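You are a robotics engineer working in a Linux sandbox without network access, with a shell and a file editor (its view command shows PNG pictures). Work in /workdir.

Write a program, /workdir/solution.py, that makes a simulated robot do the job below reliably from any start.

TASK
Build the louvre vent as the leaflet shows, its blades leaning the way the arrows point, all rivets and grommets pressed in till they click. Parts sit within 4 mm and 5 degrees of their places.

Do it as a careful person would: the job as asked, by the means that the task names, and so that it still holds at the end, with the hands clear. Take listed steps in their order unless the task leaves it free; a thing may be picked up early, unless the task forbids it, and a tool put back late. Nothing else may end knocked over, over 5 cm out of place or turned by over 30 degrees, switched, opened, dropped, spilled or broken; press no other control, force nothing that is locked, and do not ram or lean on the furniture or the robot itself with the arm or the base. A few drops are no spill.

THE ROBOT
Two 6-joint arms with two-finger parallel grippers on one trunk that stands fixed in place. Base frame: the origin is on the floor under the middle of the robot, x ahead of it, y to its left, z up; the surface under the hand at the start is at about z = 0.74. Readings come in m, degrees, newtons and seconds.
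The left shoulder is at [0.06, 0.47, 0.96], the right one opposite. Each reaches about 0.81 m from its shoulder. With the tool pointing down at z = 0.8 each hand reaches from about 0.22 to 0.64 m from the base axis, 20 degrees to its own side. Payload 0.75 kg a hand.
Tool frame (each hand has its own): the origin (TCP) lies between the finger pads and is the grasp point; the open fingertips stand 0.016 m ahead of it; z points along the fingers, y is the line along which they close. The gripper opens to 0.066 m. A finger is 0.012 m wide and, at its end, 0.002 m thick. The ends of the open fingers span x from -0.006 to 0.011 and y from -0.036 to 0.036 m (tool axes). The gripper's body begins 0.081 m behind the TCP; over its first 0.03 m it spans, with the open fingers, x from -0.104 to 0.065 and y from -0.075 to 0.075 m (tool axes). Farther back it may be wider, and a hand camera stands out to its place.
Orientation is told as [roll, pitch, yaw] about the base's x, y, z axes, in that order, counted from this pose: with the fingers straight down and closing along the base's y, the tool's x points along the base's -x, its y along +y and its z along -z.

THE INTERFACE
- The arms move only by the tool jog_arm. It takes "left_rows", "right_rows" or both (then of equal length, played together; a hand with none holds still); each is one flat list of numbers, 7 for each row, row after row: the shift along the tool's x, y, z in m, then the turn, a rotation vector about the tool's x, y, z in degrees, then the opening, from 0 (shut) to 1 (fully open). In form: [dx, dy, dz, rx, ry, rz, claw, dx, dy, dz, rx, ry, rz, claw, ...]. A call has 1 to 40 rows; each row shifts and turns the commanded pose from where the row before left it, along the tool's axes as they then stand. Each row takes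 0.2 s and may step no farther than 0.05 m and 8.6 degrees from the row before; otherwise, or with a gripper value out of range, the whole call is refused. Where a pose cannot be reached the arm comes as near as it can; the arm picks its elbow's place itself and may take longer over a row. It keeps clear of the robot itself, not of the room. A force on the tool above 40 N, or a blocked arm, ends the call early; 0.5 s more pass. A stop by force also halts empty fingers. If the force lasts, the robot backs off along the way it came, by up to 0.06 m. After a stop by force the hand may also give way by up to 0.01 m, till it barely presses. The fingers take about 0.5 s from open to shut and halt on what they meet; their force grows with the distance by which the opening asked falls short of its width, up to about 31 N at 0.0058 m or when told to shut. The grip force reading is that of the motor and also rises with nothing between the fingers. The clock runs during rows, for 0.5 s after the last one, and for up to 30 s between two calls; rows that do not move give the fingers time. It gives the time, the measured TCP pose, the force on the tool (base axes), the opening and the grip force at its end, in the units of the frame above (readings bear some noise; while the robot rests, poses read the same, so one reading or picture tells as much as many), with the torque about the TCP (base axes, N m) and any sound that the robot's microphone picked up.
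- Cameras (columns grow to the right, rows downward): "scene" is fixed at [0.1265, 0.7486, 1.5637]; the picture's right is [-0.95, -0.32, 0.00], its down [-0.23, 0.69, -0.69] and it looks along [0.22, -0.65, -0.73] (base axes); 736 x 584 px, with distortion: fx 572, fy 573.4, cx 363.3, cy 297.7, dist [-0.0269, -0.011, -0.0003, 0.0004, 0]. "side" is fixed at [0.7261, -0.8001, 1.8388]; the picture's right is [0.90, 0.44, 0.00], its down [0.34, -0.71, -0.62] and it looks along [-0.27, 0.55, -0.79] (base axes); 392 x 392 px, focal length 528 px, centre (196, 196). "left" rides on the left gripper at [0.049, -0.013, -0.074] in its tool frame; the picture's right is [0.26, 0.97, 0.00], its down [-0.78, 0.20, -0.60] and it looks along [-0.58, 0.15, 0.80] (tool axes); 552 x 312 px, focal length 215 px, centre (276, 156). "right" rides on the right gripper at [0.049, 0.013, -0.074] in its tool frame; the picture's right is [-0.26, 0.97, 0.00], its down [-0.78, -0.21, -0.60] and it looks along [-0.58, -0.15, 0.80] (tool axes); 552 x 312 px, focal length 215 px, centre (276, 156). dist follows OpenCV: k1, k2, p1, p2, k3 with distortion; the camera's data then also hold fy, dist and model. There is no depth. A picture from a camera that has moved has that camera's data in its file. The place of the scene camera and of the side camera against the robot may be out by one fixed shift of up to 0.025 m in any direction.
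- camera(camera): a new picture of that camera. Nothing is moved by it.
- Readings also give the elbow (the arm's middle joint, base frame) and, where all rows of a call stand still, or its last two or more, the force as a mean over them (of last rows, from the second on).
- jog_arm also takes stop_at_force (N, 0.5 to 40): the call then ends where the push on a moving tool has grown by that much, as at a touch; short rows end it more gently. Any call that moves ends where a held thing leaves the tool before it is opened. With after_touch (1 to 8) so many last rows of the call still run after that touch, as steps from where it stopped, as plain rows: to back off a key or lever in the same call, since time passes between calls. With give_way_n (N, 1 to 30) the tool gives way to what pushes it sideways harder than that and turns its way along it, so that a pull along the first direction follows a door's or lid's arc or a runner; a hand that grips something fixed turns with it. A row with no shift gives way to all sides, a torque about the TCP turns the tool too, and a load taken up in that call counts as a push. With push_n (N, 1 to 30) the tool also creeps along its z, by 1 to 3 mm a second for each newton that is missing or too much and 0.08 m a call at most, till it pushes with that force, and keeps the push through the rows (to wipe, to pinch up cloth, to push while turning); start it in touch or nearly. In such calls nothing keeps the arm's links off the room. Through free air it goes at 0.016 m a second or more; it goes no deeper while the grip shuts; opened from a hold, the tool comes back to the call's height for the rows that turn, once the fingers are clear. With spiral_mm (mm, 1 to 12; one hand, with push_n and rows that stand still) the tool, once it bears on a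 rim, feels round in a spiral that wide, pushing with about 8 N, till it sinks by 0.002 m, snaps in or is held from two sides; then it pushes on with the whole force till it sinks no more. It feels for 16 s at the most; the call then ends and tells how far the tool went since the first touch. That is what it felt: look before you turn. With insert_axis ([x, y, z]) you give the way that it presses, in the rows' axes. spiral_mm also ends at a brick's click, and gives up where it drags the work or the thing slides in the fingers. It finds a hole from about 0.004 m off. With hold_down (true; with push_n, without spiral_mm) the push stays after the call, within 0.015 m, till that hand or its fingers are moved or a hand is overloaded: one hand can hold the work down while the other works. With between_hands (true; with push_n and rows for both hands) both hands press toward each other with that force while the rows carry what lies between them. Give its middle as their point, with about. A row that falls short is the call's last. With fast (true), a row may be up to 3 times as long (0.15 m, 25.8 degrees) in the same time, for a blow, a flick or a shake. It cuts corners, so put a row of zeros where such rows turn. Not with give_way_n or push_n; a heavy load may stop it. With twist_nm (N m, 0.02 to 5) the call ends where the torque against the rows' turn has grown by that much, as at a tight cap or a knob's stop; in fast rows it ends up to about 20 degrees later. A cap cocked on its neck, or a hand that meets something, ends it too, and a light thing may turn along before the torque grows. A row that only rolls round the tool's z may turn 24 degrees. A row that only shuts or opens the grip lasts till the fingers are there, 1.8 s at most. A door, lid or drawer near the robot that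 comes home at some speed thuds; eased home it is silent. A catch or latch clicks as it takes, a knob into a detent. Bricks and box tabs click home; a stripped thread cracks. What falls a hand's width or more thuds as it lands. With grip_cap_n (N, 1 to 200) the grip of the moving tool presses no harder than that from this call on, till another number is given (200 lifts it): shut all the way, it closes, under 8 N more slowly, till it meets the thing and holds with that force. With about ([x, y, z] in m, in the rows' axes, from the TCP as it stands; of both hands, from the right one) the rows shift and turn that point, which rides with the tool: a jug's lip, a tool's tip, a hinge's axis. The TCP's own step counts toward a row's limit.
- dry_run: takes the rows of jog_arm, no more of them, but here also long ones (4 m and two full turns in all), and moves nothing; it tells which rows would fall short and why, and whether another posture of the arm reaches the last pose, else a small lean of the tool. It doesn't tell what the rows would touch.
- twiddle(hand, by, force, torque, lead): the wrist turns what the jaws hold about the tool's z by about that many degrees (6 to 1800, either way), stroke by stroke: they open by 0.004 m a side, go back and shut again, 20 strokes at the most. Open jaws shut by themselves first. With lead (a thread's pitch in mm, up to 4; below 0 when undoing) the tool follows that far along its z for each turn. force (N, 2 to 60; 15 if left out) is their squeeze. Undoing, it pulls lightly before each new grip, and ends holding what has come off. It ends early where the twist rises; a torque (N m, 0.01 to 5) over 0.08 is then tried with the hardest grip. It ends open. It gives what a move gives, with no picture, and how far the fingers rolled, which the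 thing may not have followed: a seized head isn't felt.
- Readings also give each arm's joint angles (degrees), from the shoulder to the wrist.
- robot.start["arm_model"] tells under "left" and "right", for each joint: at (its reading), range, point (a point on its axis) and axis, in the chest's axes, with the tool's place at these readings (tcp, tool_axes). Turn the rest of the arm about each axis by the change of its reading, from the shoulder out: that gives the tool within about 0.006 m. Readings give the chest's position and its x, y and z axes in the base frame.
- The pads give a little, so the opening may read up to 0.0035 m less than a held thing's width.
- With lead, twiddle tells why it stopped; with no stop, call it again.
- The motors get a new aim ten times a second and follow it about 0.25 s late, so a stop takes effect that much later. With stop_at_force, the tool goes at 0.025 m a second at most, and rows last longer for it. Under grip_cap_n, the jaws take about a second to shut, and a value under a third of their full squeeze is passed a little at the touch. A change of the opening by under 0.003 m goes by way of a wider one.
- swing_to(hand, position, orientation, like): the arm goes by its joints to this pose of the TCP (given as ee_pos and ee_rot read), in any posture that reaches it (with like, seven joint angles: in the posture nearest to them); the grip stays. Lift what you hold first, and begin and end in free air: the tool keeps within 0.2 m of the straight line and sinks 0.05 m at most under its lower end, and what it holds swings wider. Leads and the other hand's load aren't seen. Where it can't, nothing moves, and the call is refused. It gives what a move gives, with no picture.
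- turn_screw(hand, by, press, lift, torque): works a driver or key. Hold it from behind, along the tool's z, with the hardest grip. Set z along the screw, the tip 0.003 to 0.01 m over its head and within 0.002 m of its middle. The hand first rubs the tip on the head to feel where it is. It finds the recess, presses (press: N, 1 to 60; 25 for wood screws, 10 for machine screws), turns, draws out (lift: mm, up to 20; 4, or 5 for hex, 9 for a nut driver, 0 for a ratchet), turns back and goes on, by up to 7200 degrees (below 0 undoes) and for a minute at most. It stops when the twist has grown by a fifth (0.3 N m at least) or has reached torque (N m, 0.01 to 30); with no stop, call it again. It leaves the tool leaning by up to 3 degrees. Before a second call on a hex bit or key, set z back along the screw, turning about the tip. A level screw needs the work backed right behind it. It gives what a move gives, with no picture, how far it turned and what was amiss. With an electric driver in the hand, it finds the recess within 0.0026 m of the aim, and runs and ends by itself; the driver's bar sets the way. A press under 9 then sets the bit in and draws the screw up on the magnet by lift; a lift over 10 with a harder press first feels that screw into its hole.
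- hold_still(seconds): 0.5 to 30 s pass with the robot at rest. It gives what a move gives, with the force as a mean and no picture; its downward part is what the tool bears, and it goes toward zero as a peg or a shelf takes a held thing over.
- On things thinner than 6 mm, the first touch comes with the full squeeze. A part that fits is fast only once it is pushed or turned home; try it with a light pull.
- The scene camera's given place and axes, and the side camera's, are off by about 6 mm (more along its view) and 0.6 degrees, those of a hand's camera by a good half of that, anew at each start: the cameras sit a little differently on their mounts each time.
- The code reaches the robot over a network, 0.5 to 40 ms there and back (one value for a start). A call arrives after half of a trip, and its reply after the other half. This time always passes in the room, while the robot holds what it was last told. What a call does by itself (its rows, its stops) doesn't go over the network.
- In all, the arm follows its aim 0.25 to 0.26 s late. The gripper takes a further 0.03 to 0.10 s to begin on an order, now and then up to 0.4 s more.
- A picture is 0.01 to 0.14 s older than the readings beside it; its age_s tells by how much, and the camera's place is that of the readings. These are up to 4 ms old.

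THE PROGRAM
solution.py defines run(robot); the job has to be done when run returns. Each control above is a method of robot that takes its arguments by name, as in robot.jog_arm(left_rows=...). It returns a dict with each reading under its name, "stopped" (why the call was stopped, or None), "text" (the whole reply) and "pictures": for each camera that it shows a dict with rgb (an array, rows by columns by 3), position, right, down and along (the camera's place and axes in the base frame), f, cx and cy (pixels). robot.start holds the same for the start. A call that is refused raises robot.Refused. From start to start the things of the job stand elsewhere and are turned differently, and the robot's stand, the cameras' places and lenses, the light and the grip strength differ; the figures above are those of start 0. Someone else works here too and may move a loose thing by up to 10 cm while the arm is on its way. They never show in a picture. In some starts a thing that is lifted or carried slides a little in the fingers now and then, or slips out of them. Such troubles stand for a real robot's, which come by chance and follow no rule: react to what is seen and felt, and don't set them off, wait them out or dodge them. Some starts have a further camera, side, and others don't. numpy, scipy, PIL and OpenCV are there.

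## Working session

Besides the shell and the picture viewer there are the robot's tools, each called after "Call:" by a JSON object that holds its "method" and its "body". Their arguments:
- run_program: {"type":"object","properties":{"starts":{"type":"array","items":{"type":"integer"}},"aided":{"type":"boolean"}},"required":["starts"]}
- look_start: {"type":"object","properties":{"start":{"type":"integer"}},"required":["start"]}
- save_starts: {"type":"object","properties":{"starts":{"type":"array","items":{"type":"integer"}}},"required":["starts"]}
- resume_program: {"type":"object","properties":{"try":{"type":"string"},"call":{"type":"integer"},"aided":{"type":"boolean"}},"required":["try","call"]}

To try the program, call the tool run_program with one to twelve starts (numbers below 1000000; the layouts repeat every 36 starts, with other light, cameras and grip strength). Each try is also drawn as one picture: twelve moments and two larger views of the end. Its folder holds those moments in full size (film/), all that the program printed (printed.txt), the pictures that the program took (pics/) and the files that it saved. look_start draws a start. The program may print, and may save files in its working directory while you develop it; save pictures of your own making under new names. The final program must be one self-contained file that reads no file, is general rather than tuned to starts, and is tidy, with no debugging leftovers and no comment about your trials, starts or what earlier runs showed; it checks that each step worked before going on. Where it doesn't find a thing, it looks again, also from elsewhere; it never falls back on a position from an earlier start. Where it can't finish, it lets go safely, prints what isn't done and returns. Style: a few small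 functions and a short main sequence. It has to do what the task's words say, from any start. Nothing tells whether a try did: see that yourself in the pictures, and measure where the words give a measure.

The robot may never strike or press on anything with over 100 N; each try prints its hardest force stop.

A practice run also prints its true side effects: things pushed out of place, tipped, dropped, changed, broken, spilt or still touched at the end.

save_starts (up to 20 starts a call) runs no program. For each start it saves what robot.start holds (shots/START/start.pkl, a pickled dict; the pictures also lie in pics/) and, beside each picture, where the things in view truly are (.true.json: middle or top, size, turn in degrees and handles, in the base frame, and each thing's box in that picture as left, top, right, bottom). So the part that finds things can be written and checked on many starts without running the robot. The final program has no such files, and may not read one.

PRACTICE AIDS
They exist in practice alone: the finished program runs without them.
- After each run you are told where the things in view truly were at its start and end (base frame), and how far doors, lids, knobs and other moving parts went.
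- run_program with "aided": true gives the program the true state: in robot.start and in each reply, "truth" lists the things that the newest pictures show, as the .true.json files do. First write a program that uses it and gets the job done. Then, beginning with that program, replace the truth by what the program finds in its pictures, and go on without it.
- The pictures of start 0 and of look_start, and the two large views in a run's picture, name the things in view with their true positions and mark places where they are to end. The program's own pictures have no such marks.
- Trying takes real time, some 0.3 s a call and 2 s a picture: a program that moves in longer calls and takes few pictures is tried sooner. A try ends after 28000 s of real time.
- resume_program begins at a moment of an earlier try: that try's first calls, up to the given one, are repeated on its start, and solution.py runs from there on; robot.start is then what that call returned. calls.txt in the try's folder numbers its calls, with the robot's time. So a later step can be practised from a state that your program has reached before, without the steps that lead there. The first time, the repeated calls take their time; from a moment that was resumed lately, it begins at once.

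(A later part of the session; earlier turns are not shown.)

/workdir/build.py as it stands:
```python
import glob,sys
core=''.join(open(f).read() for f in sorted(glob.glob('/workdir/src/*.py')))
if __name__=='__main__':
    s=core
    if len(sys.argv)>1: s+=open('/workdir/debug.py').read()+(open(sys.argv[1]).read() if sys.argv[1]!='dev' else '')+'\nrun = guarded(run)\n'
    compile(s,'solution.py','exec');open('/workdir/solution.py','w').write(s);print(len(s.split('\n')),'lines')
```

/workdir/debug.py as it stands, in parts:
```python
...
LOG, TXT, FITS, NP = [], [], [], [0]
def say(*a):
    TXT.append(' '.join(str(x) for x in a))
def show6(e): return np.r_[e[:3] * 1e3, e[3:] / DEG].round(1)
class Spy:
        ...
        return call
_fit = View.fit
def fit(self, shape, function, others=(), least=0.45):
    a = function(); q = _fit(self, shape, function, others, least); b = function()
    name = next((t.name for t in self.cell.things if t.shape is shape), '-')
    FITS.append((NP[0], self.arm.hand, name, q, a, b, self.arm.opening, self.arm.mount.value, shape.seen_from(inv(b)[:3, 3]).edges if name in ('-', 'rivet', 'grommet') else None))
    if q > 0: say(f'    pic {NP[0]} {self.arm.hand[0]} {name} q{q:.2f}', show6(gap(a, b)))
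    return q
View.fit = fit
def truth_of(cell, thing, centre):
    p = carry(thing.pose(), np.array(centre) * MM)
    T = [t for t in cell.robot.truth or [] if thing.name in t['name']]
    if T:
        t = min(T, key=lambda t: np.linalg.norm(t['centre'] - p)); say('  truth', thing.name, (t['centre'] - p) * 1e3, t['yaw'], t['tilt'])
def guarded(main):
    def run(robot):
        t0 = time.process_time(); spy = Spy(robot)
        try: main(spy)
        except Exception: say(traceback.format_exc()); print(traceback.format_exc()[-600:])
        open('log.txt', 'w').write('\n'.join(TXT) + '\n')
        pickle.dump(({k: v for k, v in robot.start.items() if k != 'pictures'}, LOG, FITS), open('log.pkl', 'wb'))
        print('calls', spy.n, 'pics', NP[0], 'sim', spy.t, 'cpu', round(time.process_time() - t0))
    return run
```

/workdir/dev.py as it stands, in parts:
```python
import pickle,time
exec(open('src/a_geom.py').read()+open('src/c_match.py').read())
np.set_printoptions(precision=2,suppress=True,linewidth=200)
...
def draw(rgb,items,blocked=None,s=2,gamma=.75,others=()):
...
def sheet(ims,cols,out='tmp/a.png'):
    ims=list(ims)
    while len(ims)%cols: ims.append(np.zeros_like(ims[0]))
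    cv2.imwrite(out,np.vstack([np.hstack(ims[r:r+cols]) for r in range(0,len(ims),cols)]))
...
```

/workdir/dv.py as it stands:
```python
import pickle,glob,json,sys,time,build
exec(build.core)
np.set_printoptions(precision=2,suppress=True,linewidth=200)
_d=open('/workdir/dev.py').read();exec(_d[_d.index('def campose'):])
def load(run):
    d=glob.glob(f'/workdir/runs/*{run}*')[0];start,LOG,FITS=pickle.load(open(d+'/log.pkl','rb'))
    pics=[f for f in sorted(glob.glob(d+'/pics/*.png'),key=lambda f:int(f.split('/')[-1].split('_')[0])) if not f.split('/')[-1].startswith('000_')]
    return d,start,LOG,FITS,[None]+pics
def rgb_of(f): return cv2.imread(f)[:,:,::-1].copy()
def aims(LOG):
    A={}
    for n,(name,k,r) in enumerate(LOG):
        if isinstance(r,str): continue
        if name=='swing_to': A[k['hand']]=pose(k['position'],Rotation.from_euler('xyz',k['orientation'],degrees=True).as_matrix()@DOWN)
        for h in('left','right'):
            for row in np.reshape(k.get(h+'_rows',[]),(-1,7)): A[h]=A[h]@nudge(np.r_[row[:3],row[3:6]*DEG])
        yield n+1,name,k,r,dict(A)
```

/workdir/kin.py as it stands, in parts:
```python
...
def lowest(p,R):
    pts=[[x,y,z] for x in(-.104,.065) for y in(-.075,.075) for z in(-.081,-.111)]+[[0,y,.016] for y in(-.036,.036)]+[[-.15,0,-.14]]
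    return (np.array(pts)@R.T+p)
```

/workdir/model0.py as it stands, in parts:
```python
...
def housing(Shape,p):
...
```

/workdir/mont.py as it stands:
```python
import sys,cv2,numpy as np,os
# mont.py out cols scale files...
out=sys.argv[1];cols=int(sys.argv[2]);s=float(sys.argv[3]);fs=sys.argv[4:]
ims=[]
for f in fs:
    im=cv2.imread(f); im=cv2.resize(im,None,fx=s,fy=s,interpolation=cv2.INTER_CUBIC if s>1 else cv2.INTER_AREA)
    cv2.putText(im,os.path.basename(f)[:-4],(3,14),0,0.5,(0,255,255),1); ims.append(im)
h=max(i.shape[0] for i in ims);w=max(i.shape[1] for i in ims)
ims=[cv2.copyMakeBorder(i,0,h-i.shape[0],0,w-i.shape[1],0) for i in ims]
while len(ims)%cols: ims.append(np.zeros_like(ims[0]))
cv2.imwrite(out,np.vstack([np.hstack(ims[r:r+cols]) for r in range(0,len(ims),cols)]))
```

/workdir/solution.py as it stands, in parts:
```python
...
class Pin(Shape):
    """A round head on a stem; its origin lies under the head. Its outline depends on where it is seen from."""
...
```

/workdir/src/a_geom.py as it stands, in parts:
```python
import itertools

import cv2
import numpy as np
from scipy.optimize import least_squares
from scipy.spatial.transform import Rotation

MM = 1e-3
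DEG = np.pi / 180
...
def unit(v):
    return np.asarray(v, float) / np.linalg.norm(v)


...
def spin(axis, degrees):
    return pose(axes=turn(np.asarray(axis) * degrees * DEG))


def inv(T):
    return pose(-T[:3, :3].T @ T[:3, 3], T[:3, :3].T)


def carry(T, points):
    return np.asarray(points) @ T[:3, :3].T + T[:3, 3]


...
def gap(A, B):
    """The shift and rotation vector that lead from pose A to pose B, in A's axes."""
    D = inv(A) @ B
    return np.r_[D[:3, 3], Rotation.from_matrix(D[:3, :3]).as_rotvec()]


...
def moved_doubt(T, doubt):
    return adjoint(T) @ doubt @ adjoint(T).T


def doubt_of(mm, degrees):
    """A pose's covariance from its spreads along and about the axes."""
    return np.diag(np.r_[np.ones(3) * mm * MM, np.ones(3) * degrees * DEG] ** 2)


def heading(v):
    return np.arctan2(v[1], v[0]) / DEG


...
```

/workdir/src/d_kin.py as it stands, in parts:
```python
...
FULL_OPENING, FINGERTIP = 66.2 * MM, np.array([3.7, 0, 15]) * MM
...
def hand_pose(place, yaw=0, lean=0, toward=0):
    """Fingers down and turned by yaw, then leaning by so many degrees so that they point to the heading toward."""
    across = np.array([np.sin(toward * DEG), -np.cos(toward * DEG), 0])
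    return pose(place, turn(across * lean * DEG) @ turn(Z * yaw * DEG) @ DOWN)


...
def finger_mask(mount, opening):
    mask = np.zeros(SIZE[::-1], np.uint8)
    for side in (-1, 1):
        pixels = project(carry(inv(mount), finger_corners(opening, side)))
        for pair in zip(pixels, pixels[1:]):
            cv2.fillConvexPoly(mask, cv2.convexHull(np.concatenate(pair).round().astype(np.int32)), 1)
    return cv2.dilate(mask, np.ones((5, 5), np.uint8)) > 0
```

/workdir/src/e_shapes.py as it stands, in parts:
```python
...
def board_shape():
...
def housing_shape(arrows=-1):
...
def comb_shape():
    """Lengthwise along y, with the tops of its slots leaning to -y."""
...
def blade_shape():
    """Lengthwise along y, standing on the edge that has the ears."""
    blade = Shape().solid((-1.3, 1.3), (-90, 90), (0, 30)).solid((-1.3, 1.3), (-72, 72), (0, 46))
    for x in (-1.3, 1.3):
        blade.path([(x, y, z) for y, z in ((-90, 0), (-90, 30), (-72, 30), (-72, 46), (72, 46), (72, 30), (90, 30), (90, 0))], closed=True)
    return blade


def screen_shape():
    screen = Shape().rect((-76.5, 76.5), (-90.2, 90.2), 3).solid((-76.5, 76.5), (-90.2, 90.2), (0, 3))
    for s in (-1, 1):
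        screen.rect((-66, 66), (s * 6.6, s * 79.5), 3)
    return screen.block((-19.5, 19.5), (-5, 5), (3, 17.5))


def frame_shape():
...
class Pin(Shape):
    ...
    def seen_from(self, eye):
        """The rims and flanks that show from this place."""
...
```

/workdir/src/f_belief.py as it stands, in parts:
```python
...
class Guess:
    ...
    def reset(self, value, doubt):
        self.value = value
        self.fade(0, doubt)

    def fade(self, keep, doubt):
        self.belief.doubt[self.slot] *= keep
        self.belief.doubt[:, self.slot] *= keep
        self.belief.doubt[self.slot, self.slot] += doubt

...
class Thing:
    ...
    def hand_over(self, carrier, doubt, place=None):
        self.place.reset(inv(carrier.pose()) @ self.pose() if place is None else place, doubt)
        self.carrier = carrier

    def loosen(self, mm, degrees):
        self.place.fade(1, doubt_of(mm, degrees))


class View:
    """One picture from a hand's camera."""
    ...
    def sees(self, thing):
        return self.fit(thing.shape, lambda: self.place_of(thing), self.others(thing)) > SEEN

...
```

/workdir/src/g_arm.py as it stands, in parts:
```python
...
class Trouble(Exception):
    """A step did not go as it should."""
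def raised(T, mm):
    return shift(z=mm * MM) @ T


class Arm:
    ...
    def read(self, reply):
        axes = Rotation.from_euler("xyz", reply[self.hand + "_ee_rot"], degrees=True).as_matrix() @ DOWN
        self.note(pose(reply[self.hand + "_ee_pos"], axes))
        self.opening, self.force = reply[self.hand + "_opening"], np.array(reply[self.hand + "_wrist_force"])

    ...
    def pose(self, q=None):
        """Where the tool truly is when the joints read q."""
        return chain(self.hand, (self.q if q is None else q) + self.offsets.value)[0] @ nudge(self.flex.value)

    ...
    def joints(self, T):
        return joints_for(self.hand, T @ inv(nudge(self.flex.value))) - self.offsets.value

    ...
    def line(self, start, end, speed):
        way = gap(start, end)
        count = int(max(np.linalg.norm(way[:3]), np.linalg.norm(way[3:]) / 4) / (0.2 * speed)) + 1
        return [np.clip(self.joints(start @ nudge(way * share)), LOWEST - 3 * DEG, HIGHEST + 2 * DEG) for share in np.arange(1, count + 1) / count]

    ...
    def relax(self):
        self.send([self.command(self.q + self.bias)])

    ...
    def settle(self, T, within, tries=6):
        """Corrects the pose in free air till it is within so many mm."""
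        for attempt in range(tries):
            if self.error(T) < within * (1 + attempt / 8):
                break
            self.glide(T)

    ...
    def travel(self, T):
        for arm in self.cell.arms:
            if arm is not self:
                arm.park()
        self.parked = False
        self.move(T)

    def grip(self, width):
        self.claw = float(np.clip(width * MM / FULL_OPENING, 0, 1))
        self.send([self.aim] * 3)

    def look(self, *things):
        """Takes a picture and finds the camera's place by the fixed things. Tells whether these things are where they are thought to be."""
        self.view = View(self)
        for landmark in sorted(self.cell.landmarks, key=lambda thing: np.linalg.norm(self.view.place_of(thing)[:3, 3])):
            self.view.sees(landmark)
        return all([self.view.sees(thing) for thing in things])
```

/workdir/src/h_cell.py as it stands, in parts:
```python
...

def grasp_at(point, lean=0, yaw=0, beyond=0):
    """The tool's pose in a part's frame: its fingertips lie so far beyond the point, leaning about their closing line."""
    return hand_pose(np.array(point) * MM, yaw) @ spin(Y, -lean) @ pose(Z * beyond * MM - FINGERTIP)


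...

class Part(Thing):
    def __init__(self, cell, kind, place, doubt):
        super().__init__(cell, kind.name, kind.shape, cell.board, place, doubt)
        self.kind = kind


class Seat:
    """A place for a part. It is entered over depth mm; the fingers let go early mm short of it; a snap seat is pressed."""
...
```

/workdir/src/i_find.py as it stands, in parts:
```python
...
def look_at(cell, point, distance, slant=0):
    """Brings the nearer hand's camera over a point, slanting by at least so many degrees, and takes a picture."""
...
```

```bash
        bring(cell, comb, [Seat(cell.housing, at(0, side * 86.5, 7) @ spin(Z, -90), 53, 16)])
        cell.landmarks.append(comb)


def fit_blades(cell):
    for blade, slot in zip(cell.blades, (2, 1, 0, 5, 4, 3)):
        right, left = [comb.place.value[:3, 3] for comb in cell.combs]
        between = shift((left + right)[0] / 2) @ spin(Z, heading(left - right) - 90)
        bring(cell, blade, [Seat(cell.housing, between @ at(-49.5 + 24 * slot, 0, 25.5) @ spin(Y, -SLOT_LEAN), 36, 10)])


def fit_frame(cell):
    cell.frame.loosen([4, 4, 1], [1, 1, 2])
    bring(cell, cell.frame, [Seat(cell.housing, at(0, 0, 51), 9)])
    cell.landmarks = [cell.frame, cell.housing, cell.board]


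def fit_rivets(cell):
    rivets = sorted(cell.rivets, key=lambda rivet: rivet.pose()[1, 3])
    for rivet, (x, y) in zip(rivets, ((1, -1), (-1, -1), (1, 1), (-1, 1))):
        bring(cell, rivet, [Seat(cell.frame, at(x * 94, y * 62.2, 12), RIVET_SHAPE.stem, snaps=True)])


def run(robot):
    cell = Cell(robot)
    for arm in cell.arms:
        calibrate(arm)
    find_housing(cell)
    home = cell.board.pose()
    gather_rivets(cell)
    slide_board(cell, shift(min(WORKING_DISTANCE - home[0, 3], 0)) @ home)
    for step in (fit_grommets, fit_screen, fit_combs, fit_blades, fit_frame, fit_rivets):
        step(cell)
    slide_board(cell, home)
    for arm in cell.arms:
        arm.park()
E
cat > offl.py <<'E'
# offline planner check with true places
exec(open('dv.py').read())
from truth import things
class R: pass
def setup(s):
    r=R();r.start=pickle.load(open(f'shots/{s}/start.pkl','rb'));cell=Cell(r);T=things(s)
    cb=sorted([t for t in T if 'comb' in t['name']],key=lambda t:-t['centre'][0])[0]
    B=pose([*cb['centre'][:2],.752],turn(Z*cb['yaw']*DEG))@at(155,0,0);cell.board.place.value=B
    Thing(cell,'table',table_shape(),None,B,np.zeros((6,6)))
    f=[t for t in T if 'frame' in t['name']][0];cell.frame.place.value=inv(B)@pose([*f['centre'][:2],.752])@spin(Z,f['yaw']+90)
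    for rv,t in zip(cell.rivets,[t for t in T if 'rivet' in t['name']]):
        P=pose(t['centre'])@spin(Z,t['yaw'])@(spin(Y,90) if 60<t['tilt']<120 else spin(X,180) if t['tilt']>120 else np.eye(4))@at(0,0,1)
        rv.place.value=inv(B)@P
    return cell
OUT=[]
def pick(arm,part,grasp): arm.held_=part;arm.g=grasp
def put(arm,seat,turn):
    part=arm.held_;T0=part.pose()@arm.g;part.carrier=seat.carrier;part.place.value=seat.place@turn;T1=seat.pose(seat.early)@turn@arm.g
    ln=lambda T:np.arccos(-T[2,2])/DEG
    OUT.append(f'{part.name[0]}{arm.hand[0].upper()}{ln(T0):.0f}>{ln(T1):.0f}m{min(arm.margin(T0),arm.margin(T1)):.0f}')
for s in map(int,sys.argv[1:]):
    cell=setup(s);OUT.clear();t0=time.time()
    def stow(cell):
        for rv in cell.rivets:
            if rv.place.value[2,3]<-.1: rv.place.value=free(cell,rv,holes(cell))[0].place;continue
            bring(cell,rv,free(cell,rv,holes(cell)))
        cell.board.place.value=shift(WORKING_DISTANCE-cell.board.pose()[0,3])@cell.board.pose()
    for step in (stow,fit_grommets, fit_screen, fit_combs, fit_blades, fit_frame, fit_rivets):
        try: step(cell)
        except Trouble as e: OUT.append(f'!!{e}!!')
        OUT.append('|')
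    print(s,' '.join(OUT),f'{time.time()-t0:.0f}s',flush=True)
E
export OMP_NUM_THREADS=1 OPENBLAS_NUM_THREADS=1; (python3 offl.py 7 3 26 & python3 offl.py 34 0 22; wait) 2>&1
```

```text
7 rL10>10m15 rL10>10m13 rL10>10m12 | gR40>40m9 gL10>10m12 gR20>20m15 gL20>20m14 gL10>10m12 | sR15>15m10 | cR10>10m27 cL10>10m9 | bR10>37m20 bR10>37m21 bR10>37m20 bR10>37m18 bR10>37m15 bR10>37m12 | fL10>10m18 | rR40>40m9 rL20>20m11 rL30>30m14 rL10>10m14 | 14s
34 rL33>60m12 rL10>10m13 rL10>10m23 | gR10>10m17 gR20>20m13 gL30>30m9 gL10>10m11 | sR10>10m21 | cR10>10m25 cR10>10m15 | bR0>36m23 bR0>36m24 bR0>36m22 bR0>36m19 bR0>36m13 bR0>36m7 | fL40>40m4 | rR10>10m13 rR30>30m13 rR40>40m8 rL20>20m12 | 18s
0 rL10>10m13 rL10>10m17 rL10>10m12 | gL20>20m12 gR10>10m10 gL20>20m12 gR10>10m18 gL10>10m12 gL10>10m13 | sR20>20m1 | cR10>10m19 cL0>0m13 | bR10>37m21 bR10>37m23 bR10>37m21 bR10>37m12 bR10>37m16 bR10>37m13 | fL10>10m18 | rL40>40m4 rL10>10m12 rL20>20m14 rL10>10m13 | 20s
3 rL10>10m12 rL10>10m13 !!no hand can bring the rivet to its place!! | gL20>20m13 gR30>30m7 gL20>20m14 gR10>10m12 gL20>20m16 gL10>10m12 | sR20>20m8 sL20>20m10 | cR40>40m13 cL10>10m18 | bR20>41m13 bR10>37m13 bR10>37m13 bR30>46m9 bR20>41m9 bR20>41m13 | fL10>10m22 | rL50>50m5 rL10>10m13 rL30>30m2 rL25>70m14 | 32s
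22 rL10>10m21 rL10>10m13 rL10>10m13 | gL10>10m13 gR20>20m11 gL10>10m12 gR10>10m20 gL10>10m12 gL10>10m12 | sR10>10m12 sL10>10m14 | cR20>20m15 cL10>10m12 | bR10>37m14 bR10>37m13 bR10>37m16 bR20>41m11 bR10>37m12 bR10>37m11 | fL10>10m27 | rL40>40m14 rL10>10m14 rL10>10m13 rL10>10m12 | 22s
26 rL40>50m11 rL10>10m21 rL40>50m13 rL25>70m6 | gR40>40m9 gL10>10m12 gR20>20m15 gL20>20m14 gL10>10m12 | sR15>15m10 | cR10>10m27 cL10>10m9 | bR10>37m20 bR10>37m21 bR10>37m20 bR10>37m18 bR10>37m15 bR10>37m12 | fL10>10m18 | rR40>40m9 rL20>20m11 rL30>30m14 rL10>10m14 | 29s
```

```bash
cd /workdir && python3 - <<'E'
s=open('src/h_cell.py').read()
i=s.index('def grasp_at');j=s.index('class Part(')
s=s[:i]+'''Grasp = namedtuple("Grasp", "pose width cost")


def grasp_at(point, lean=0, yaw=0, beyond=0):
    """The tool's pose in a part's frame: its fingertips lie so far beyond the point, leaning about their closing line."""
    return hand_pose(np.array(point) * MM, yaw) @ spin(Y, -lean) @ pose(Z * beyond * MM - FINGERTIP)


def edge_grasps(width, spots, lowest, leans, yaw=0):
    """Grasps at spots (x, y, cost) that keep the fingertips' lower corner at the height lowest."""
    return [Grasp(grasp_at((x, y, lowest + 5 * abs(np.sin(lean * DEG))), lean, yaw), width, cost + abs(lean - 8) / 10)
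            for x, y, cost in spots for lean in leans]


def pin_grasps(pin):
    """Grasps of a pin's head from above, from the side and from below, and of the whole pin by its ends."""
    for lean, sign in itertools.product((0, 10, 20, 30, 40, 50, 60, 70, 120, 130, 135, 140), (1, -1)):
        up = 1.8 + 5 * np.sin(lean * DEG) + 2.5 * abs(np.cos(lean * DEG))
        T = grasp_at((0, 0, up if lean < 90 else pin.height - up), sign * lean, beyond=2.5)
        yield Grasp(T, 2 * pin.radius, abs(min(lean, 70) - 12) / 10 + (sign < 0))
    for sign in (1, -1):
        yield Grasp(at(0, 0, (pin.height - pin.stem) / 2) @ spin(X, sign * 90) @ grasp_at((0, 0, -4.5)), pin.height + pin.stem, 6)


class Kind:
    """What all parts of one sort share: shape, grasps, how many turns about z leave them alike and, for pins, their tint."""

    def __init__(self, name, shape, grasps, turns, tint=None):
        self.name, self.shape, self.grasps, self.tint = name, shape, sorted(grasps, key=lambda grasp: grasp.cost), tint
        self.turns = [spin(Z, 360 * k / turns) for k in range(turns)]


GROMMET_SHAPE, RIVET_SHAPE = Pin(8.8, 9.5, (0.75, 1.8), 4, 6.5, 3.4), Pin(7.2, 10, (0.8, 2.2), 2.8, 12)
BORDERS = [(x, y, -x / 24) for x in (-12, -36, -60) for y in (86, -86)]
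GROMMET = Kind("grommet", GROMMET_SHAPE, pin_grasps(GROMMET_SHAPE), 24, ((-1, 0, 0), -4.4))
RIVET = Kind("rivet", RIVET_SHAPE, pin_grasps(RIVET_SHAPE), 24, ((0, -1, 0), 0.3))
SCREEN = Kind("screen", screen_shape(), edge_grasps(10, ((0, 0, 0), (-8, 0, 1)), 7, (0, 10, 15, 20)), 2)
COMB = Kind("comb", comb_shape(), edge_grasps(11, ((0, -7, 0), (0, -31, 2)), 39, (0, 10, 20, 30, 40), 90), 1)
BLADE = Kind("blade", blade_shape(), edge_grasps(3, ((0, 0, 0), (0, -15, 0.3), (0, -30, 1)), 37, (0, 10, 20, 30), 90), 2)
FRAME = Kind("frame", frame_shape(), edge_grasps(24, BORDERS, 4, (0, 10, 20, 30, 40)) + edge_grasps(24, BORDERS, 4, (0, -15, -30), 180), 1)


'''+s[j:]
open('src/h_cell.py','w').write(s)
s=open('src/a_geom.py').read()
s=s.replace("import itertools\n","import itertools\nfrom collections import namedtuple\n").replace("from scipy.optimize import least_squares\n","")
open('src/a_geom.py','w').write(s)
s=open('src/g_arm.py').read()
s=s.replace("""            self.view.sees(landmark)
""","""            if landmark not in things:
                self.view.sees(landmark)
""")
open('src/g_arm.py','w').write(s)
E
cat > src/j_hold.py <<'E'


# ---------------------------------------------------------------- choosing a grasp

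GAPE, NEVER = 10, 1000
Move = namedtuple("Move", "cost arm grasp seat turn")


def strain(arm, T):
    """What it costs the joints to take a pose and to come to it from above."""
    if T[2, 2] > -0.3:
        return NEVER
    margin = min(arm.margin(T), arm.margin(raised(T, 30)))
    return NEVER if margin < 0 else max(0, 12 - margin) ** 2 / 12 + abs(arm.joints(T)[5]) / 2 + 5 * abs(T[2, 1])


def easiest(arm, poses, opening, ignore):
    """The cost and the number of the best of some poses for the hand."""
    costs, best = [strain(arm, T) for T in poses], (NEVER, 0)
    for k in np.argsort(costs):
        if costs[k] >= best[0]:
            break
        room = arm.room(raised(poses[k], 3), opening * MM, ignore)
        best = min(best, (costs[k] + max(0, 4 - room) * 2 if room > 1 else NEVER, k))
    return best


def plan(cell, part, start, seats):
    """The cheapest way to take a part from the pose start to one of the seats with one grasp."""
    turns, best = part.kind.turns, Move(NEVER, None, None, None, None)
    for grasp, arm in itertools.product(part.kind.grasps, cell.arms):
        if grasp.cost >= best.cost:
            break
        taking, first = easiest(arm, [start @ T @ grasp.pose for T in turns], grasp.width + GAPE, [part])
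        for seat in seats if grasp.cost + taking < best.cost else ():
            goal = seat.pose(seat.early)
            placing, last = easiest(arm, [goal @ T @ grasp.pose for T in turns], grasp.width + 4, [part])
            cost = grasp.cost + taking + placing + seat.cost
            if cost < best.cost:
                best = Move(cost, arm, grasp._replace(pose=turns[first] @ grasp.pose), seat, turns[last] @ inv(turns[first]))
    return best


def holes(cell):
    """The rivets' holes in the kit's plate."""
    return [Seat(cell.board, at(-150, 189.5 + 55 * k, PLATE), RIVET_SHAPE.stem) for k in range(4)]


def free(cell, part, seats):
    others = [thing.pose()[:3, 3] for thing in cell.things if thing is not part]
    return [seat for seat in seats if np.linalg.norm(others - seat.pose()[:3, 3], axis=1).min() > 0.025]


def rests(cell, part):
    """Free places where a part can be set down to be taken anew."""
    board, shape, upright = cell.board, part.shape, part.pose()[2, 2]
    if part.kind is SCREEN:
        return [Seat(board, at(-186, 0, 46.5))]
    if part.kind is FRAME:
        return [Seat(board, at(10, 275, 0) @ spin(Z, yaw)) for yaw in (0, 90, -90)]
    if not part.kind.tint:
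        return []
    spots = [at(-180, 125, 0), at(-180, -130, 0)]
    lying = [Seat(board, spot @ at(0, 0, shape.radius) @ spin(Z, yaw) @ spin(Y, 90), cost=8) for spot in spots for yaw in (0, 90, 180, 270)]
    standing = [Seat(board, spot @ at(0, 0, shape.stem), cost=2 if part.kind is GROMMET else 8) for spot in spots]
    return free(cell, part, lying * int(upright < 0.5) + (standing + holes(cell) * (part.kind is RIVET)) * int(upright > -0.5))


def next_move(cell, part, seats):
    """Plans the move to a seat or, where that is much easier, to a resting place on the way."""
    best = plan(cell, part, part.pose(), seats)
    for rest in rests(cell, part) if best.cost > 12 else ():
        first = plan(cell, part, part.pose(), [rest])
        if first.cost + 5 < best.cost:
            cost = first.cost + min(plan(cell, part, rest.pose(), seats).cost, 100) + 5
            best = first._replace(cost=cost) if cost < best.cost else best
    if best.cost >= NEVER:
        raise Trouble(f"no hand can bring the {part.name} to its place")
    return best


# ---------------------------------------------------------------- picking up and putting down

def take_hold(arm, thing, grasp):
    """Shuts the fingers on a thing, steering by the hand's camera."""
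    arm.claw = (grasp.width + GAPE) * MM / FULL_OPENING
    arm.travel(raised(thing.pose() @ grasp.pose, 45))
    for within in (2.5, 1.5):
        if not arm.look(thing):
            raise Trouble(f"the {thing.name} is not where it was")
        arm.settle(raised(thing.pose() @ grasp.pose, 16), within)
    arm.glide(thing.pose() @ grasp.pose, 0.03)
    arm.settle(thing.pose() @ grasp.pose, 1.0, 4)
    arm.grip(0)


def pick(arm, part, grasp):
    take_hold(arm, part, grasp)
    place = inv(arm.pose()) @ part.pose()
    part.hand_over(arm, moved_doubt(inv(place) @ pose(FINGERTIP), doubt_of([1, 0.8, 1], [1.5, 1.5, 1])), place)
    arm.held = part
    if abs(arm.opening / MM - grasp.width + 1.5) > 2.5:
        raise Trouble(f"the {part.name} was not gripped")
    arm.glide(raised(arm.pose(), 20), 0.04)


def check_hold(arm):
    """Looks how the held part sits in the fingers, where it may have slid."""
    part, centre = arm.held, inv(arm.held.place.value) @ pose(FINGERTIP)
    part.place.fade(1, moved_doubt(centre, doubt_of([0.4, 0.05, 0.4], [0.2, 0.7, 0.1])))
    if not arm.look(part):
        part.place.fade(1, moved_doubt(centre, doubt_of([3, 0.3, 3], [1, 6, 1])))
        if not arm.view.sees(part):
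            raise Trouble(f"the {part.name} is not seen in the hand")


def enter(arm, seat, tool):
    """Lines the held part up over its seat and lowers it in. Where it lands on the rim it is lifted and tried again."""
    for offset in ((0, 0), (0, 0), (0.8, 0), (-0.8, 0), (0, 0.8), (0, -0.8)):
        aside = pose(seat.pose()[:3, :2] @ offset * MM)
        arm.settle(tool(seat.depth + 4), 2)
        check_hold(arm)
        arm.settle(aside @ tool(seat.depth + 3), 0.8)
        for out in sorted({max(seat.depth - 6, seat.early), seat.early}, reverse=True):
            arm.glide(aside @ tool(out), 0.02, push=np.zeros(3))
            if (arm.pose() - tool(out))[:3, 3] @ seat.way() > 2.8 * MM:
                break
        else:
            return
        arm.glide(tool(seat.depth + 4), 0.03)
    raise Trouble(f"the {arm.held.name} does not go in")


def press(arm, tool, snaps):
    """Pushes the held pin home, harder and harder, till it is heard to snap."""
    for force in (5, 10, 15, 20, 26):
        if arm.cell.snaps > snaps:
            return
        arm.glide(tool(0), push=-Z * force)
    if arm.cell.snaps == snaps:
        raise Trouble(f"the {arm.held.name} does not click")


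def sits(arm, part, goal):
    seen, miss = arm.look(part), gap(goal(), part.pose())
    return seen and np.linalg.norm(miss[:3]) < 3 * MM and np.linalg.norm(miss[3:]) < 3.5 * DEG


def put(move):
    arm, seat, part, snaps = move.arm, move.seat, move.arm.held, move.arm.cell.snaps

    def tool(out):
        return seat.pose(out) @ move.turn @ inv(part.place.value)

    arm.travel(tool(seat.depth + 22))
    check_hold(arm)
    enter(arm, seat, tool)
    if seat.snaps:
        press(arm, tool, snaps)
    arm.relax()
    arm.grip(move.grasp.width + 5)
    arm.held = None
    part.hand_over(seat.carrier, doubt_of([1, 1, 1 + seat.early / 4], [1, 1, 0.7]), seat.place @ move.turn)
    arm.cell.housing.loosen([0.3, 0.3, 0], [0, 0, 0.15])
    arm.glide(pose(seat.way() * 25 * MM) @ arm.pose())
    arm.claw = (move.grasp.width + 25) * MM / FULL_OPENING
    arm.glide(raised(arm.pose(), 15))
    if not sits(arm, part, lambda: seat.pose() @ move.turn):
        raise Trouble(f"the {part.name} does not sit in its place")


def bring(cell, part, seats):
    """Brings a part to one of the seats, by way of resting places if need be."""
    for _ in range(4):
        move = next_move(cell, part, seats)
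        pick(move.arm, part, move.grasp)
        put(move)
        if move.seat in seats:
            return
    raise Trouble(f"the {part.name} could not be brought to its place")


# ---------------------------------------------------------------- sliding the board

SWERVE = 0.85
RAILS = [Grasp(grasp_at((x, side * 54.7, 6), lean), 14, cost) for x, lean, cost in ((-185, 0, 0), (-223, 20, 3)) for side in (-1, 1)]


def pull(arm, way):
    """Moves the gripped board along a level way, learning the force that it takes. Tells how far it went."""
    start, push, count = arm.pose(), 14 * unit(way), int(np.linalg.norm(way) / 0.008) + 1
    for share in np.r_[np.arange(1, count + 1) / count, 1]:
        goal = pose(way * share) @ start
        arm.glide(goal, 0.04, push)
        push = np.clip(push + 800 * (goal - arm.pose())[:3, 3], [-26, -10, -4], [26, 10, 4])
    arm.relax()
    return (arm.pose() - start)[:3, 3] * [1, 1, 0]


def next_leg(cell, goal):
    """The arm, the rail and the way for the next stretch. Each rail turns the board a little, so they are used by turns."""
    way, askew, legs = (goal - cell.board.pose())[:3, 3], gap(cell.board.pose(), goal)[5], []
    riding = [thing for thing in cell.things if thing.carrier or thing is cell.board]
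    for arm, rail in itertools.product(cell.arms, RAILS):
        mends = -np.sign(rail.pose[1, 3] * way[0]) * askew / SWERVE
        length = np.clip((abs(way[0]) + mends) / 2 + 0.004, min(0.02, abs(way[0])), min(0.07, abs(way[0])))
        leg, T = np.array([np.sign(way[0]) * length, np.clip(way[1], -0.05 * length, 0.05 * length), 0]), cell.board.pose() @ rail.pose
        cost = rail.cost + sum(easiest(arm, [end], rail.width + GAPE, ignore)[0] for end, ignore in ((T, []), (pose(leg) @ T, riding)))
        legs.append((cost - 300 * mends, arm, rail, leg))
    cost, *leg = min(legs, key=lambda leg: leg[0])
    if cost > NEVER / 2:
        raise Trouble("no hand can slide the board")
    return leg


def slide_board(cell, goal):
    """Slides the board, with all that is on it, by the rails of its comb rack."""
    board = cell.board
    for _ in range(8):
        if abs(goal[0, 3] - board.pose()[0, 3]) < 0.004:
            return
        arm, rail, leg = next_leg(cell, goal)
        take_hold(arm, board, rail)
        moved, hold = pull(arm, leg), pose(rail.pose[:3, 3])
        arm.grip(rail.width + GAPE)
        swerve = hold @ spin(Z, -np.sign(hold[1, 3]) * SWERVE * moved[0] / DEG) @ inv(hold)
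        board.place.reset(pose(moved) @ board.pose() @ swerve, moved_doubt(hold, doubt_of([3, 3, 0.7], [0.1, 0.1, 1.2])))
        arm.glide(raised(arm.pose(), 60))
        look_at(cell, carry(board.pose(), -0.08 * X), 0.3)
    raise Trouble("the board does not slide")
E
python3 - <<'E'
s=open('/workdir/offl.py').read()
s=s.replace("arm.g=grasp","arm.g=grasp.pose").replace("def put(arm,seat,turn):\n","def put(move):\n    arm,seat,turn=move.arm,move.seat,move.turn\n")
open('/workdir/offl.py','w').write(s)
s=open('/workdir/debug.py').read()
i=s.index('_fit = View.fit');j=s.index('def truth_of')
s=s[:i]+'''_fit = View.fit
def fit(self, shape, function, others=()):
    a = function(); q = _fit(self, shape, function, others); b = function()
    name = next((t.name for t in self.cell.things if t.shape is shape), '-')
    FITS.append((NP[0], self.arm.hand, name, q, a, b, self.arm.opening, self.arm.mount.value, None))
    if q > 0: say(f'    pic {NP[0]} {self.arm.hand[0]} {name} q{q:.2f}', show6(gap(a, b)))
    return q
View.fit = fit
_best = View.best_of
def best_of(self, shape, poses, doubt, others=()):
    q, T = _best(self, shape, poses, doubt, others)
    if q > 0.5 or len(poses) > 1: say(f'    best pic {NP[0]} q{q:.2f}', None if T is None else (T[:3, 3] * 1e3, T[:3, 2].round(1), round(heading(T[:3, 0]))))
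    return q, T
View.best_of = best_of
SPY = []
def stamp(): return f'[call {SPY[0].n} t{SPY[0].t:.0f}]'
def traced(name, before=None, after=None):
    f = globals()[name]
    def g(*a, **k):
        if before: say(name, stamp(), before(*a, **k))
        try: r = f(*a, **k)
        except Trouble as e:
            if not hasattr(e, 'told'): e.told = 1; say('TROUBLE', stamp(), name, e)
            raise
        if after: say(name + ' ->', stamp(), after(r, *a, **k))
        return r
    globals()[name] = g
def lean_of(T): return round(np.arccos(np.clip(-T[2, 2], -1, 1)) / DEG)
traced('next_move', None, lambda m, cell, part, seats: f'{part.name} {m.arm.hand} cost {m.cost:.1f} lean {lean_of(part.pose() @ m.grasp.pose)}>{lean_of(m.seat.pose() @ m.turn @ m.grasp.pose)} from {(inv(cell.board.pose()) @ part.pose())[:3, 3] * 1e3} to {m.seat.place[:3, 3] * 1e3} final {m.seat in seats}')
traced('take_hold', None, lambda r, arm, thing, grasp: f'opening {arm.opening * 1e3:.1f} err {show6(gap(thing.pose() @ grasp.pose, arm.pose()))} q {arm.q / DEG}')
traced('seek', lambda cell, *p: p[0].name, lambda r, cell, *p: [((inv(cell.board.pose()) @ x.pose())[:3, 3] * 1e3).round().tolist() + [round(x.pose()[2, 2], 1), round(heading(x.pose()[:3, 0]))] for x in p])
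traced('next_leg', None, lambda r, cell, goal: f'{r[0].hand} rail {r[1].pose[:3, 3] * 1e3} leg {r[2] * 1e3} left {show6(gap(cell.board.pose(), goal))}')
traced('pull', None, lambda r, arm, way: f'{r * 1e3} F {arm.force}')
traced('slide_board', None, lambda r, cell, goal: show6(gap(cell.board.pose(), goal)))
traced('sits', None, lambda r, arm, part, goal: f'{r} {part.name} {show6(gap(goal(), part.pose()))}')
for n in ('pick', 'put', 'check_hold', 'press', 'find_housing'): traced(n)
_enter, _glide, WATCH = enter, Arm.glide, []
def enter(arm, seat, tool):
    WATCH[:] = [lambda: gap(tool(0) @ arm.held.place.value, arm.held.pose())]
    return _enter(arm, seat, tool)
def glide(self, T, speed=0.06, push=None):
    watch = push is not None and WATCH and self.held
    if watch: a = WATCH[0]()
    _glide(self, T, speed, push)
    if watch: say('  in', show6(a), '>', show6(WATCH[0]()), 'push', push[2], 'F', self.force)
Arm.glide = glide
'''+s[j:]
s=s.replace("spy = Spy(robot)\n","spy = Spy(robot); SPY[:] = [spy]\n").replace("say(traceback.format_exc()); print(traceback.format_exc()[-600:])","say(traceback.format_exc()[-900:]); print(traceback.format_exc()[-200:])")
open('/workdir/debug.py','w').write(s)
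E
export OMP_NUM_THREADS=1 OPENBLAS_NUM_THREADS=1; (python3 offl.py 3 & python3 offl.py 0 ; wait) 2>&1; python3 build.py dev
```

```text
0 rL10>10m11 rL10>10m17 rL10>10m11 | gL20>20m12 gR10>10m10 gL20>20m12 gR10>10m18 gL10>10m12 gL10>10m12 | sR10>10m23 sL20>20m10 | cR10>10m19 cL10>10m10 | bR10>37m21 bR10>37m23 bR10>37m21 bR10>37m12 bR10>37m16 bR10>37m13 | fL10>10m18 | rL50>50m9 rL10>10m12 rL20>20m14 rL10>10m13 | 13s
3 rL10>10m11 rL10>10m11 rL15>30m14 rL70>20m6 | gL10>10m13 gR20>20m11 gL10>10m12 gR10>10m20 gL10>10m11 gL10>10m12 | sR10>10m12 sL10>10m14 | cR10>10m9 cL10>10m12 | bR10>37m11 bR10>37m13 bR10>37m16 bR20>41m11 bR10>37m12 bR10>37m11 | fL10>10m14 | rL30>30m9 rL10>10m11 rL10>10m13 rL10>10m12 | 38s
1317 lines
```

Call:
{"method": "run_program", "body": {"starts": [7]}}

```text
start 7: the program ran to its end; ended at 369 s after 204 calls; force stops 0; side effects: vent grommet3 is still touched; picture: runs/010_start7/film.png
truly, at the start (base frame, m): insect screen middle [0.567, -0.315, 0.761], turned -90.0 degrees; slotted blade comb middle [0.37, -0.03, 0.775], turned 0.0 degrees; slotted blade comb middle [0.315, -0.03, 0.775], turned 0.0 degrees; louvre blade middle [0.305, -0.315, 0.775], turned -90.0 degrees; louvre blade middle [0.336, -0.315, 0.775], turned -90.0 degrees; louvre blade middle [0.367, -0.315, 0.775], turned -90.0 degrees; louvre blade middle [0.398, -0.315, 0.775], turned -90.0 degrees; louvre blade middle [0.429, -0.315, 0.775], turned -90.0 degrees; louvre blade middle [0.46, -0.315, 0.775], turned -90.0 degrees; face frame middle [0.55, 0.239, 0.77], turned 6.0 degrees; push rivet middle [0.412, 0.287, 0.763], turned 17.0 degrees; rubber grommet middle [0.32, 0.325, 0.768], turned -90.0 degrees; push rivet middle [0.289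, 0.281, 0.763], turned 165.0 degrees; rubber grommet middle [0.32, 0.27, 0.768], turned -90.0 degrees; push rivet middle [0.32, 0.383, 0.751], turned -113.0 degrees; rubber grommet middle [0.32, 0.215, 0.768], turned -90.0 degrees
truly, at the end (base frame, m): insect screen middle [0.515, -0.314, 0.761], turned -90.0 degrees; slotted blade comb middle [0.317, -0.029, 0.775], turned 0.0 degrees; slotted blade comb middle [0.262, -0.03, 0.775], turned 0.0 degrees; louvre blade middle [0.25, -0.315, 0.775], turned -90.0 degrees; louvre blade middle [0.281, -0.315, 0.775], turned -90.0 degrees; louvre blade middle [0.312, -0.315, 0.775], turned -90.0 degrees; louvre blade middle [0.343, -0.314, 0.775], turned -90.0 degrees; louvre blade middle [0.374, -0.314, 0.775], turned -90.0 degrees; louvre blade middle [0.405, -0.314, 0.775], turned -90.0 degrees; face frame middle [0.497, 0.24, 0.77], turned 6.0 degrees; rubber grommet middle [0.266, 0.326, 0.768], turned -90.0 degrees; rubber grommet middle [0.266, 0.271, 0.768], turned -90.0 degrees; push rivet middle [0.321, 0.271, 0.765], turned -54.0 degrees; push rivet middle [0.321, 0.326, 0.765], turned -143.0 degrees; rubber grommet middle [0.53, -0.154, 0.773], turned -126.0 degrees; vent housing middle [0.472, -0.03, 0.783], turned -90.0 degrees
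ine 1294, in enter
    return _enter(arm, seat, tool)
  File "solution.py", line 1069, in enter
    raise Trouble(f"the {arm.held.name} does not go in")
<run_path>.Trouble: the grommet does not go in

calls 204 pics 51 sim 369.5 cpu 45
```

```bash
cd /workdir && grep -v -e "board q" -e "housing q" runs/010*/log.txt | cut -c1-200 | head -120
```

```text
    pic 1 l - q0.77 [ 0.1 -2.6 -3.8  0.  -0.1  0.2]
    pic 2 r - q0.76 [ 6.2 -3.1 -1.4  0.3 -0.  -0.2]
    best pic 3 q0.70 (array([528.5, -29.3, 753.9]), array([-0., -0.,  1.]), -2)
seek [call 7 t10] frame
    best pic 4 q0.75 (array([547.7, 235. , 751.6]), array([ 0., -0.,  1.]), 96)
    pic 4 l frame q0.75 [ 0.  -0.   0.1  0.1 -0.1 -0. ]
seek -> [call 9 t18] [[21.0, 269.0, -1.0, np.float64(1.0), 96]]
seek [call 9 t18] rivet
    best pic 6 q0.64 (array([409.6, 283. , 765.7]), array([-0.,  0.,  1.]), 0)
    pic 6 l rivet q0.64 [-0.1  0.   0.2 -0.  -0.  -0. ]
    best pic 11 q0.58 (array([317.4, 377.8, 754.2]), array([0., 0., 1.]), 0)
    pic 11 l rivet q0.58 [-0.2  0.1  0.5 -0.   0.1  0. ]
    best pic 12 q0.61 (array([268.2, 379.4, 754.7]), array([-0.,  0.,  1.]), 0)
    pic 12 l rivet q0.61 [-0.2  0.1  0.4 -0.  -0.   0. ]
    best pic 13 q0.62 (array([284.9, 277.4, 766.5]), array([-0.,  0.,  1.]), 0)
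    pic 13 l rivet q0.62 [-0.1  0.1  0.2 -0.  -0.  -0. ]
seek -> [call 27 t72] [[-114.0, 316.0, 12.0, np.float64(1.0), 0], [-206.0, 411.0, -0.0, np.float64(1.0), 0], [-255.0, 412.0, -1.0, np.float64(1.0), 0], [-237.0, 310.0, 12.0, np.float64(1.0), 0]]
next_move -> [call 27 t72] rivet left cost 0.3 lean 10>10 from [-114.   316.2   11.7] to [-150.   189.5   13.3] final True
    pic 14 l rivet q0.60 [ 0.  -0.1  0.1 -0.  -0.  -0. ]
    pic 15 l rivet q0.65 [ 0.1  0.2 -0.  -0.  -0.  -0. ]
take_hold -> [call 33 t82] opening 13.8 err [-0.4 -0.1  0.7 -0.   0.1  0. ] q [ 28.   23.1 117.7  -0.8  28.9  -4.2]
    pic 16 l rivet q0.62 [ 0.4 -0.4 -0.6 -0.5 -0.3 -0. ]
    pic 17 l rivet q0.60 [ 0.1 -0.1 -0.5  0.1  0.6 -0. ]
  in [-0.5  0.3 14.2  0.1  0.1 -0.3] > [-0.1 -0.2  6.1 -0.   0.1 -0.1] push 0.0 F [-0.2 -0.7  2.9]
  in [-0.1 -0.2  6.1 -0.   0.1 -0.1] > [-0.3 -0.2 -0.2  0.   0.1 -0.1] push 0.0 F [0.1 0.3 5.6]
    pic 18 l rivet q0.61 [-0.2 -0.6  0.3 -0.  -0.2  0. ]
sits -> [call 47 t100] True rivet [-0.2 -0.5  0.3 -0.  -0.2 -0. ]
next_move -> [call 47 t100] rivet left cost 1.1 lean 10>10 from [-205.5  410.9   -0.4] to [-150.   299.5   13.3] final True
    pic 19 l rivet q0.60 [ 0.3  0.4  0.3  0.   0.  -0. ]
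    pic 20 l rivet q0.61 [ 0.2  0.4  0.3 -0.  -0.  -0. ]
take_hold -> [call 54 t113] opening 13.4 err [ 0.4 -0.2  0.2 -0.  -0.  -0.1] q [ 12.1  13.7 139.6  21.3  26.  -99.6]
    pic 21 l rivet q0.59 [-0.2  0.2 -1.2 -0.3  0.1 -0. ]
    pic 22 l rivet q0.57 [-0.  -0.1 -0.5  0.7  0.2 -0. ]
  in [ 0.1  0.  15.1  0.  -0.1  0.1] > [ 0.1  1.3  6.2  0.4 -0.1 -0.3] push 0.0 F [ 0.2 -0.9  2.8]
  in [ 0.1  1.3  6.2  0.4 -0.1 -0.3] > [-0.3  1.1 -0.7  0.3  0.1 -0.1] push 0.0 F [-0.5  0.1  3.1]
    pic 23 l rivet q0.60 [-0.6  0.7  0.  -0.3  0.   0. ]
sits -> [call 68 t132] True rivet [-0.5  0.6  0.  -0.3  0.  -0. ]
next_move -> [call 68 t132] rivet left cost 1.3 lean 10>10 from [-255.1  411.8   -0.5] to [-150.   354.5   13.3] final True
    pic 24 l rivet q0.60 [ 0.1  0.   0.4  0.   0.  -0. ]
    pic 25 l rivet q0.57 [ 0.1 -0.   0.7  0.   0.   0. ]
take_hold -> [call 76 t144] opening 13.4 err [-0.2 -1.3 -0.7  0.1  0.2  0.2] q [ 22.1  14.1 138.8   0.7  36.8   3.7]
    pic 26 l rivet q0.55 [-1.  -0.9 -0.6 -0.4 -0.1  0.1]
    pic 27 l rivet q0.54 [ 0.  -0.2 -0.1 -0.4 -0.   0. ]
  in [ 0.4  0.3 14.9  0.  -0.  -0.1] > [-0.7 -0.1  6.6  0.1  0.1  0.1] push 0.0 F [ 0.2 -0.2  2.3]
  in [-0.7 -0.1  6.6  0.1  0.1  0.1] > [-0.9 -0.1  0.8  0.1  0.3  0.1] push 0.0 F [-2.1  1.   1.8]
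    pic 28 l rivet q0.59 [-0.3 -1.   0.7  0.1 -0.1  0. ]
sits -> [call 90 t161] True rivet [-0.2 -0.9  0.5  0.  -0.1 -0. ]
next_move -> [call 90 t161] rivet left cost 1.0 lean 10>10 from [-236.5  310.4   11.7] to [-150.   244.5   13.3] final True
    pic 29 l rivet q0.57 [-0.  -0.2  0.3 -0.   0.   0. ]
    pic 30 l rivet q0.62 [-0.2 -0.4  0.1 -0.  -0.  -0. ]
take_hold -> [call 96 t172] opening 13.5 err [ 1.2 -0.5  0.4 -0.1  0.1 -0. ] q [ 46.3  12.9 136.5 -20.9  26.6  77. ]
    pic 31 l rivet q0.60 [ 0.5 -0.1 -0.7  0.2 -0.8 -0. ]
    pic 32 l rivet q0.60 [ 0.1  0.  -0.4 -0.3  0.6 -0. ]
  in [-0.1 -0.5 15.4  0.   0.3 -0.4] > [ 0.9  0.   6.5 -0.2 -0.1  0.1] push 0.0 F [ 0.9 -0.8  1.9]
  in [ 0.9  0.   6.5 -0.2 -0.1  0.1] > [ 0.6  0.   0.5  0.  -0.1  0.1] push 0.0 F [-1.1  1.8 10.9]
    pic 33 l rivet q0.61 [ 0.2 -0.3  0.4  0.  -0.2  0. ]
sits -> [call 109 t189] True rivet [ 0.2 -0.3  0.4  0.  -0.2 -0. ]
next_leg -> [call 109 t189] left rail [-181.3   54.7   21. ] leg [-32.8   1.6   0. ] left [-48.    2.4  -2.1  -0.1   0.    0.5]
take_hold -> [call 115 t200] opening 13.6 err [-0.2 -0.3 -1.2  0.1 -0.2  0.1] q [58.2 47.9 70.2 -1.9 61.4 56.2]
pull -> [call 122 t206] [-31.4   1.8   0. ] F [ 3.9 -5.8  0.7]
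next_leg -> [call 126 t215] right rail [-181.3  -54.7   21. ] leg [-19.7  -0.9   0. ] left [-19.7  -1.   -1.9  -0.1   0.   -0.6]
take_hold -> [call 133 t234] opening 13.8 err [-0.5 -0.9  1.2  0.3  0.2  0.3] q [56.9 37.2 92.3 -1.3 49.8 55.5]
pull -> [call 138 t239] [-18.2  -0.6  -0. ] F [-1.  -1.8 -1.3]
next_leg -> [call 143 t256] right rail [-181.3  -54.7   21. ] leg [-7.7 -0.4  0. ] left [-7.7 -2.7 -1.8 -0.1 -0.  -0.5]
take_hold -> [call 152 t278] opening 13.8 err [-0.3 -0.5  0.7  0.3  0.1  0.2] q [58.6 35.9 94.8 -0.8 48.8 57.6]
pull -> [call 155 t280] [-9.6 -0.  -0. ] F [-1.   1.4 -4. ]
slide_board -> [call 160 t298] [ 1.  -2.5 -1.7 -0.1 -0.  -0.1]
next_move -> [call 160 t298] grommet right cost 5.3 lean 40>40 from [-205.   189.5   12.8] to [  55.  -122.3    8. ] final True
    pic 43 r grommet q0.65 [ 0.7  0.3 -0.3 -0.   0.1 -0. ]
    pic 44 r grommet q0.65 [ 0.5  0.6  0.4 -0.1  0.1 -0. ]
take_hold -> [call 170 t324] opening 16.7 err [-1.   0.4 -0.2 -0.3  0.   0.2] q [ 64.6  58.3  57.4  40.1  38.4 -67.5]
    pic 45 r grommet q0.53 [-0.3 -0.5  1.4 -0.3 -0.1 -0. ]
    pic 46 r grommet q0.54 [ 0.  -0.6  0.3 -0.1  0.1  0. ]
  in [-0.1  0.4 10.3 -0.3 -0.3 -0.1] > [ 1.9  2.8  8.9  0.8 -0.4 -0.3] push 0.0 F [-4.7 -2.5  9.5]
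    pic 47 r grommet q0.51 [ 0.  -0.5  0.2 -0.1 -0.1 -0. ]
  in [-0.1 -0.3 10.  -0.2  0.2 -0.1] > [-1.   1.7  7.3  0.5  0.1  0.1] push 0.0 F [-7.4 -3.9 10.6]
    pic 48 r grommet q0.53 [ 0.  -0.2  0.2 -0.  -0.  -0. ]
  in [ 0.7  0.8  9.1  0.1  0.1 -0.3] > [ 2.2  3.9  9.2  0.9 -0.1 -0.2] push 0.0 F [-8.3 -3.5 11. ]
    pic 49 r grommet q0.57 [ 0.1 -0.4  0.1 -0.2 -0.3 -0.1]
  in [-0.4  0.2  9.1  0.1  0.1 -0. ] > [-1.2  1.2  4.8  0.5  0.   0.1] push 0.0 F [-3.6 -3.8  7.2]
    pic 50 r grommet q0.58 [ 0.  -0.1  0.2 -0.2  0.   0. ]
  in [ 0.1  0.   9.3 -0.2  0.  -0.1] > [ 0.7  3.5  8.6  0.7 -0.  -0.1] push 0.0 F [-8.2 -5.2 10.6]
    pic 51 r grommet q0.51 [ 0.  -0.2  0.1 -0.7 -0.2  0. ]
  in [ 0.7 -1.3  9.9  0.  -0.  -0.1] > [ 1.4  2.9  8.5  0.8  0.1 -0. ] push 0.0 F [-7.7 -4.9 11. ]
TROUBLE [call 204 t370] put the grommet does not go in
 recent call last):
  File "solution.py", line 1309, in run
    try: main(spy)
         ~~~~^^^^^
  File "solution.py", line 1227, in run
    step(cell)
    ~~~~^^^^^^
  File "solution.py", line 1186, in fit_grommets
    bring(cell, grommet, [Seat(cell.housing, at(x * 55, y * 122.3, 8), GROMMET_SHAPE.stem, snaps=True)])
    ~~~~~^^^^^^^^^^^^^^^^^^^^^^^^^^^^^^^^^^^^^^^^^^^^^^^^^^^^^^^^^^^^^^^^^^^^^^^^^^^^^^^^^^^^^^^^^^^^^^^
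  File "solution.py", line 1115, in bring
    put(move)
    ~~~^^^^^^
  File "solution.py", line 1275, in g
    try: r = f(*a, **k)
             ~^^^^^^^^^
  File "solution.py", line 1095, in put
    enter(arm, seat, tool)
    ~~~~~^^^^^^^^^^^^^^^^^
  File "solution.py", line 1294, in enter
    return _enter(arm, seat, tool)
  File "solution.py", line 1069, in enter
    raise Trouble(f"the {arm.held.name} does not go in")
<run_path>.Trouble: the grommet does not go in
```

```bash
cd /workdir && ls -l --time-style=full-iso runs/010*/ | awk '{print $7,$9}' && export OMP_NUM_THREADS=1 && cat > sh.py <<'E'
# sh.py run cols scale picnos... : pictures with fitted outlines
exec(open('dv.py').read())
d,start,LOG,FITS,pics=load(sys.argv[1]);S={'board':board_shape(),'housing':housing_shape(),**{k.name:k.shape for k in(GROMMET,RIVET,SCREEN,COMB,BLADE,FRAME)}}
ims=[]
for a in sys.argv[4:]:
    n=int(a.rstrip('r'));F=[f for f in FITS if f[0]==n and f[2] in S and a[-1]!='r'];rgb=rgb_of(pics[n])
    im=draw(rgb,[(S[f[2]].seen_from(inv(f[5])[:3,3]),f[5]) for f in F],finger_mask(F[0][7],F[0][6]) if F else None,s=float(sys.argv[3]),gamma=.65)
    cv2.putText(im,f'{n} '+' '.join(f'{f[2]}{f[3]:.2f}' for f in F),(3,14),0,.5,(0,255,255));ims.append(im)
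sheet(ims,int(sys.argv[2]))
E
python3 sh.py 010 2 1.4 45 47 && cp tmp/a.png tmp/b.png && ls runs/010*/film | tail -4 && python3 mont.py tmp/c.png 2 1 $(ls runs/010*/film/* | tail -2) && python3 mont.py tmp/a.png 1 1 tmp/b.png tmp/c.png
```

```text
 
00:00:00.000000000 calls.txt
00:57:16.716164996 film
00:00:00.000000000 film.png
00:56:40.940163763 log.pkl
00:56:40.932537428 log.txt
00:56:26.444675808 pics
00:56:40.944163763 printed.txt
00:45:23.964738784 solution.py
08_210s.png
09_269s.png
10_322s.png
11_369s.png
```

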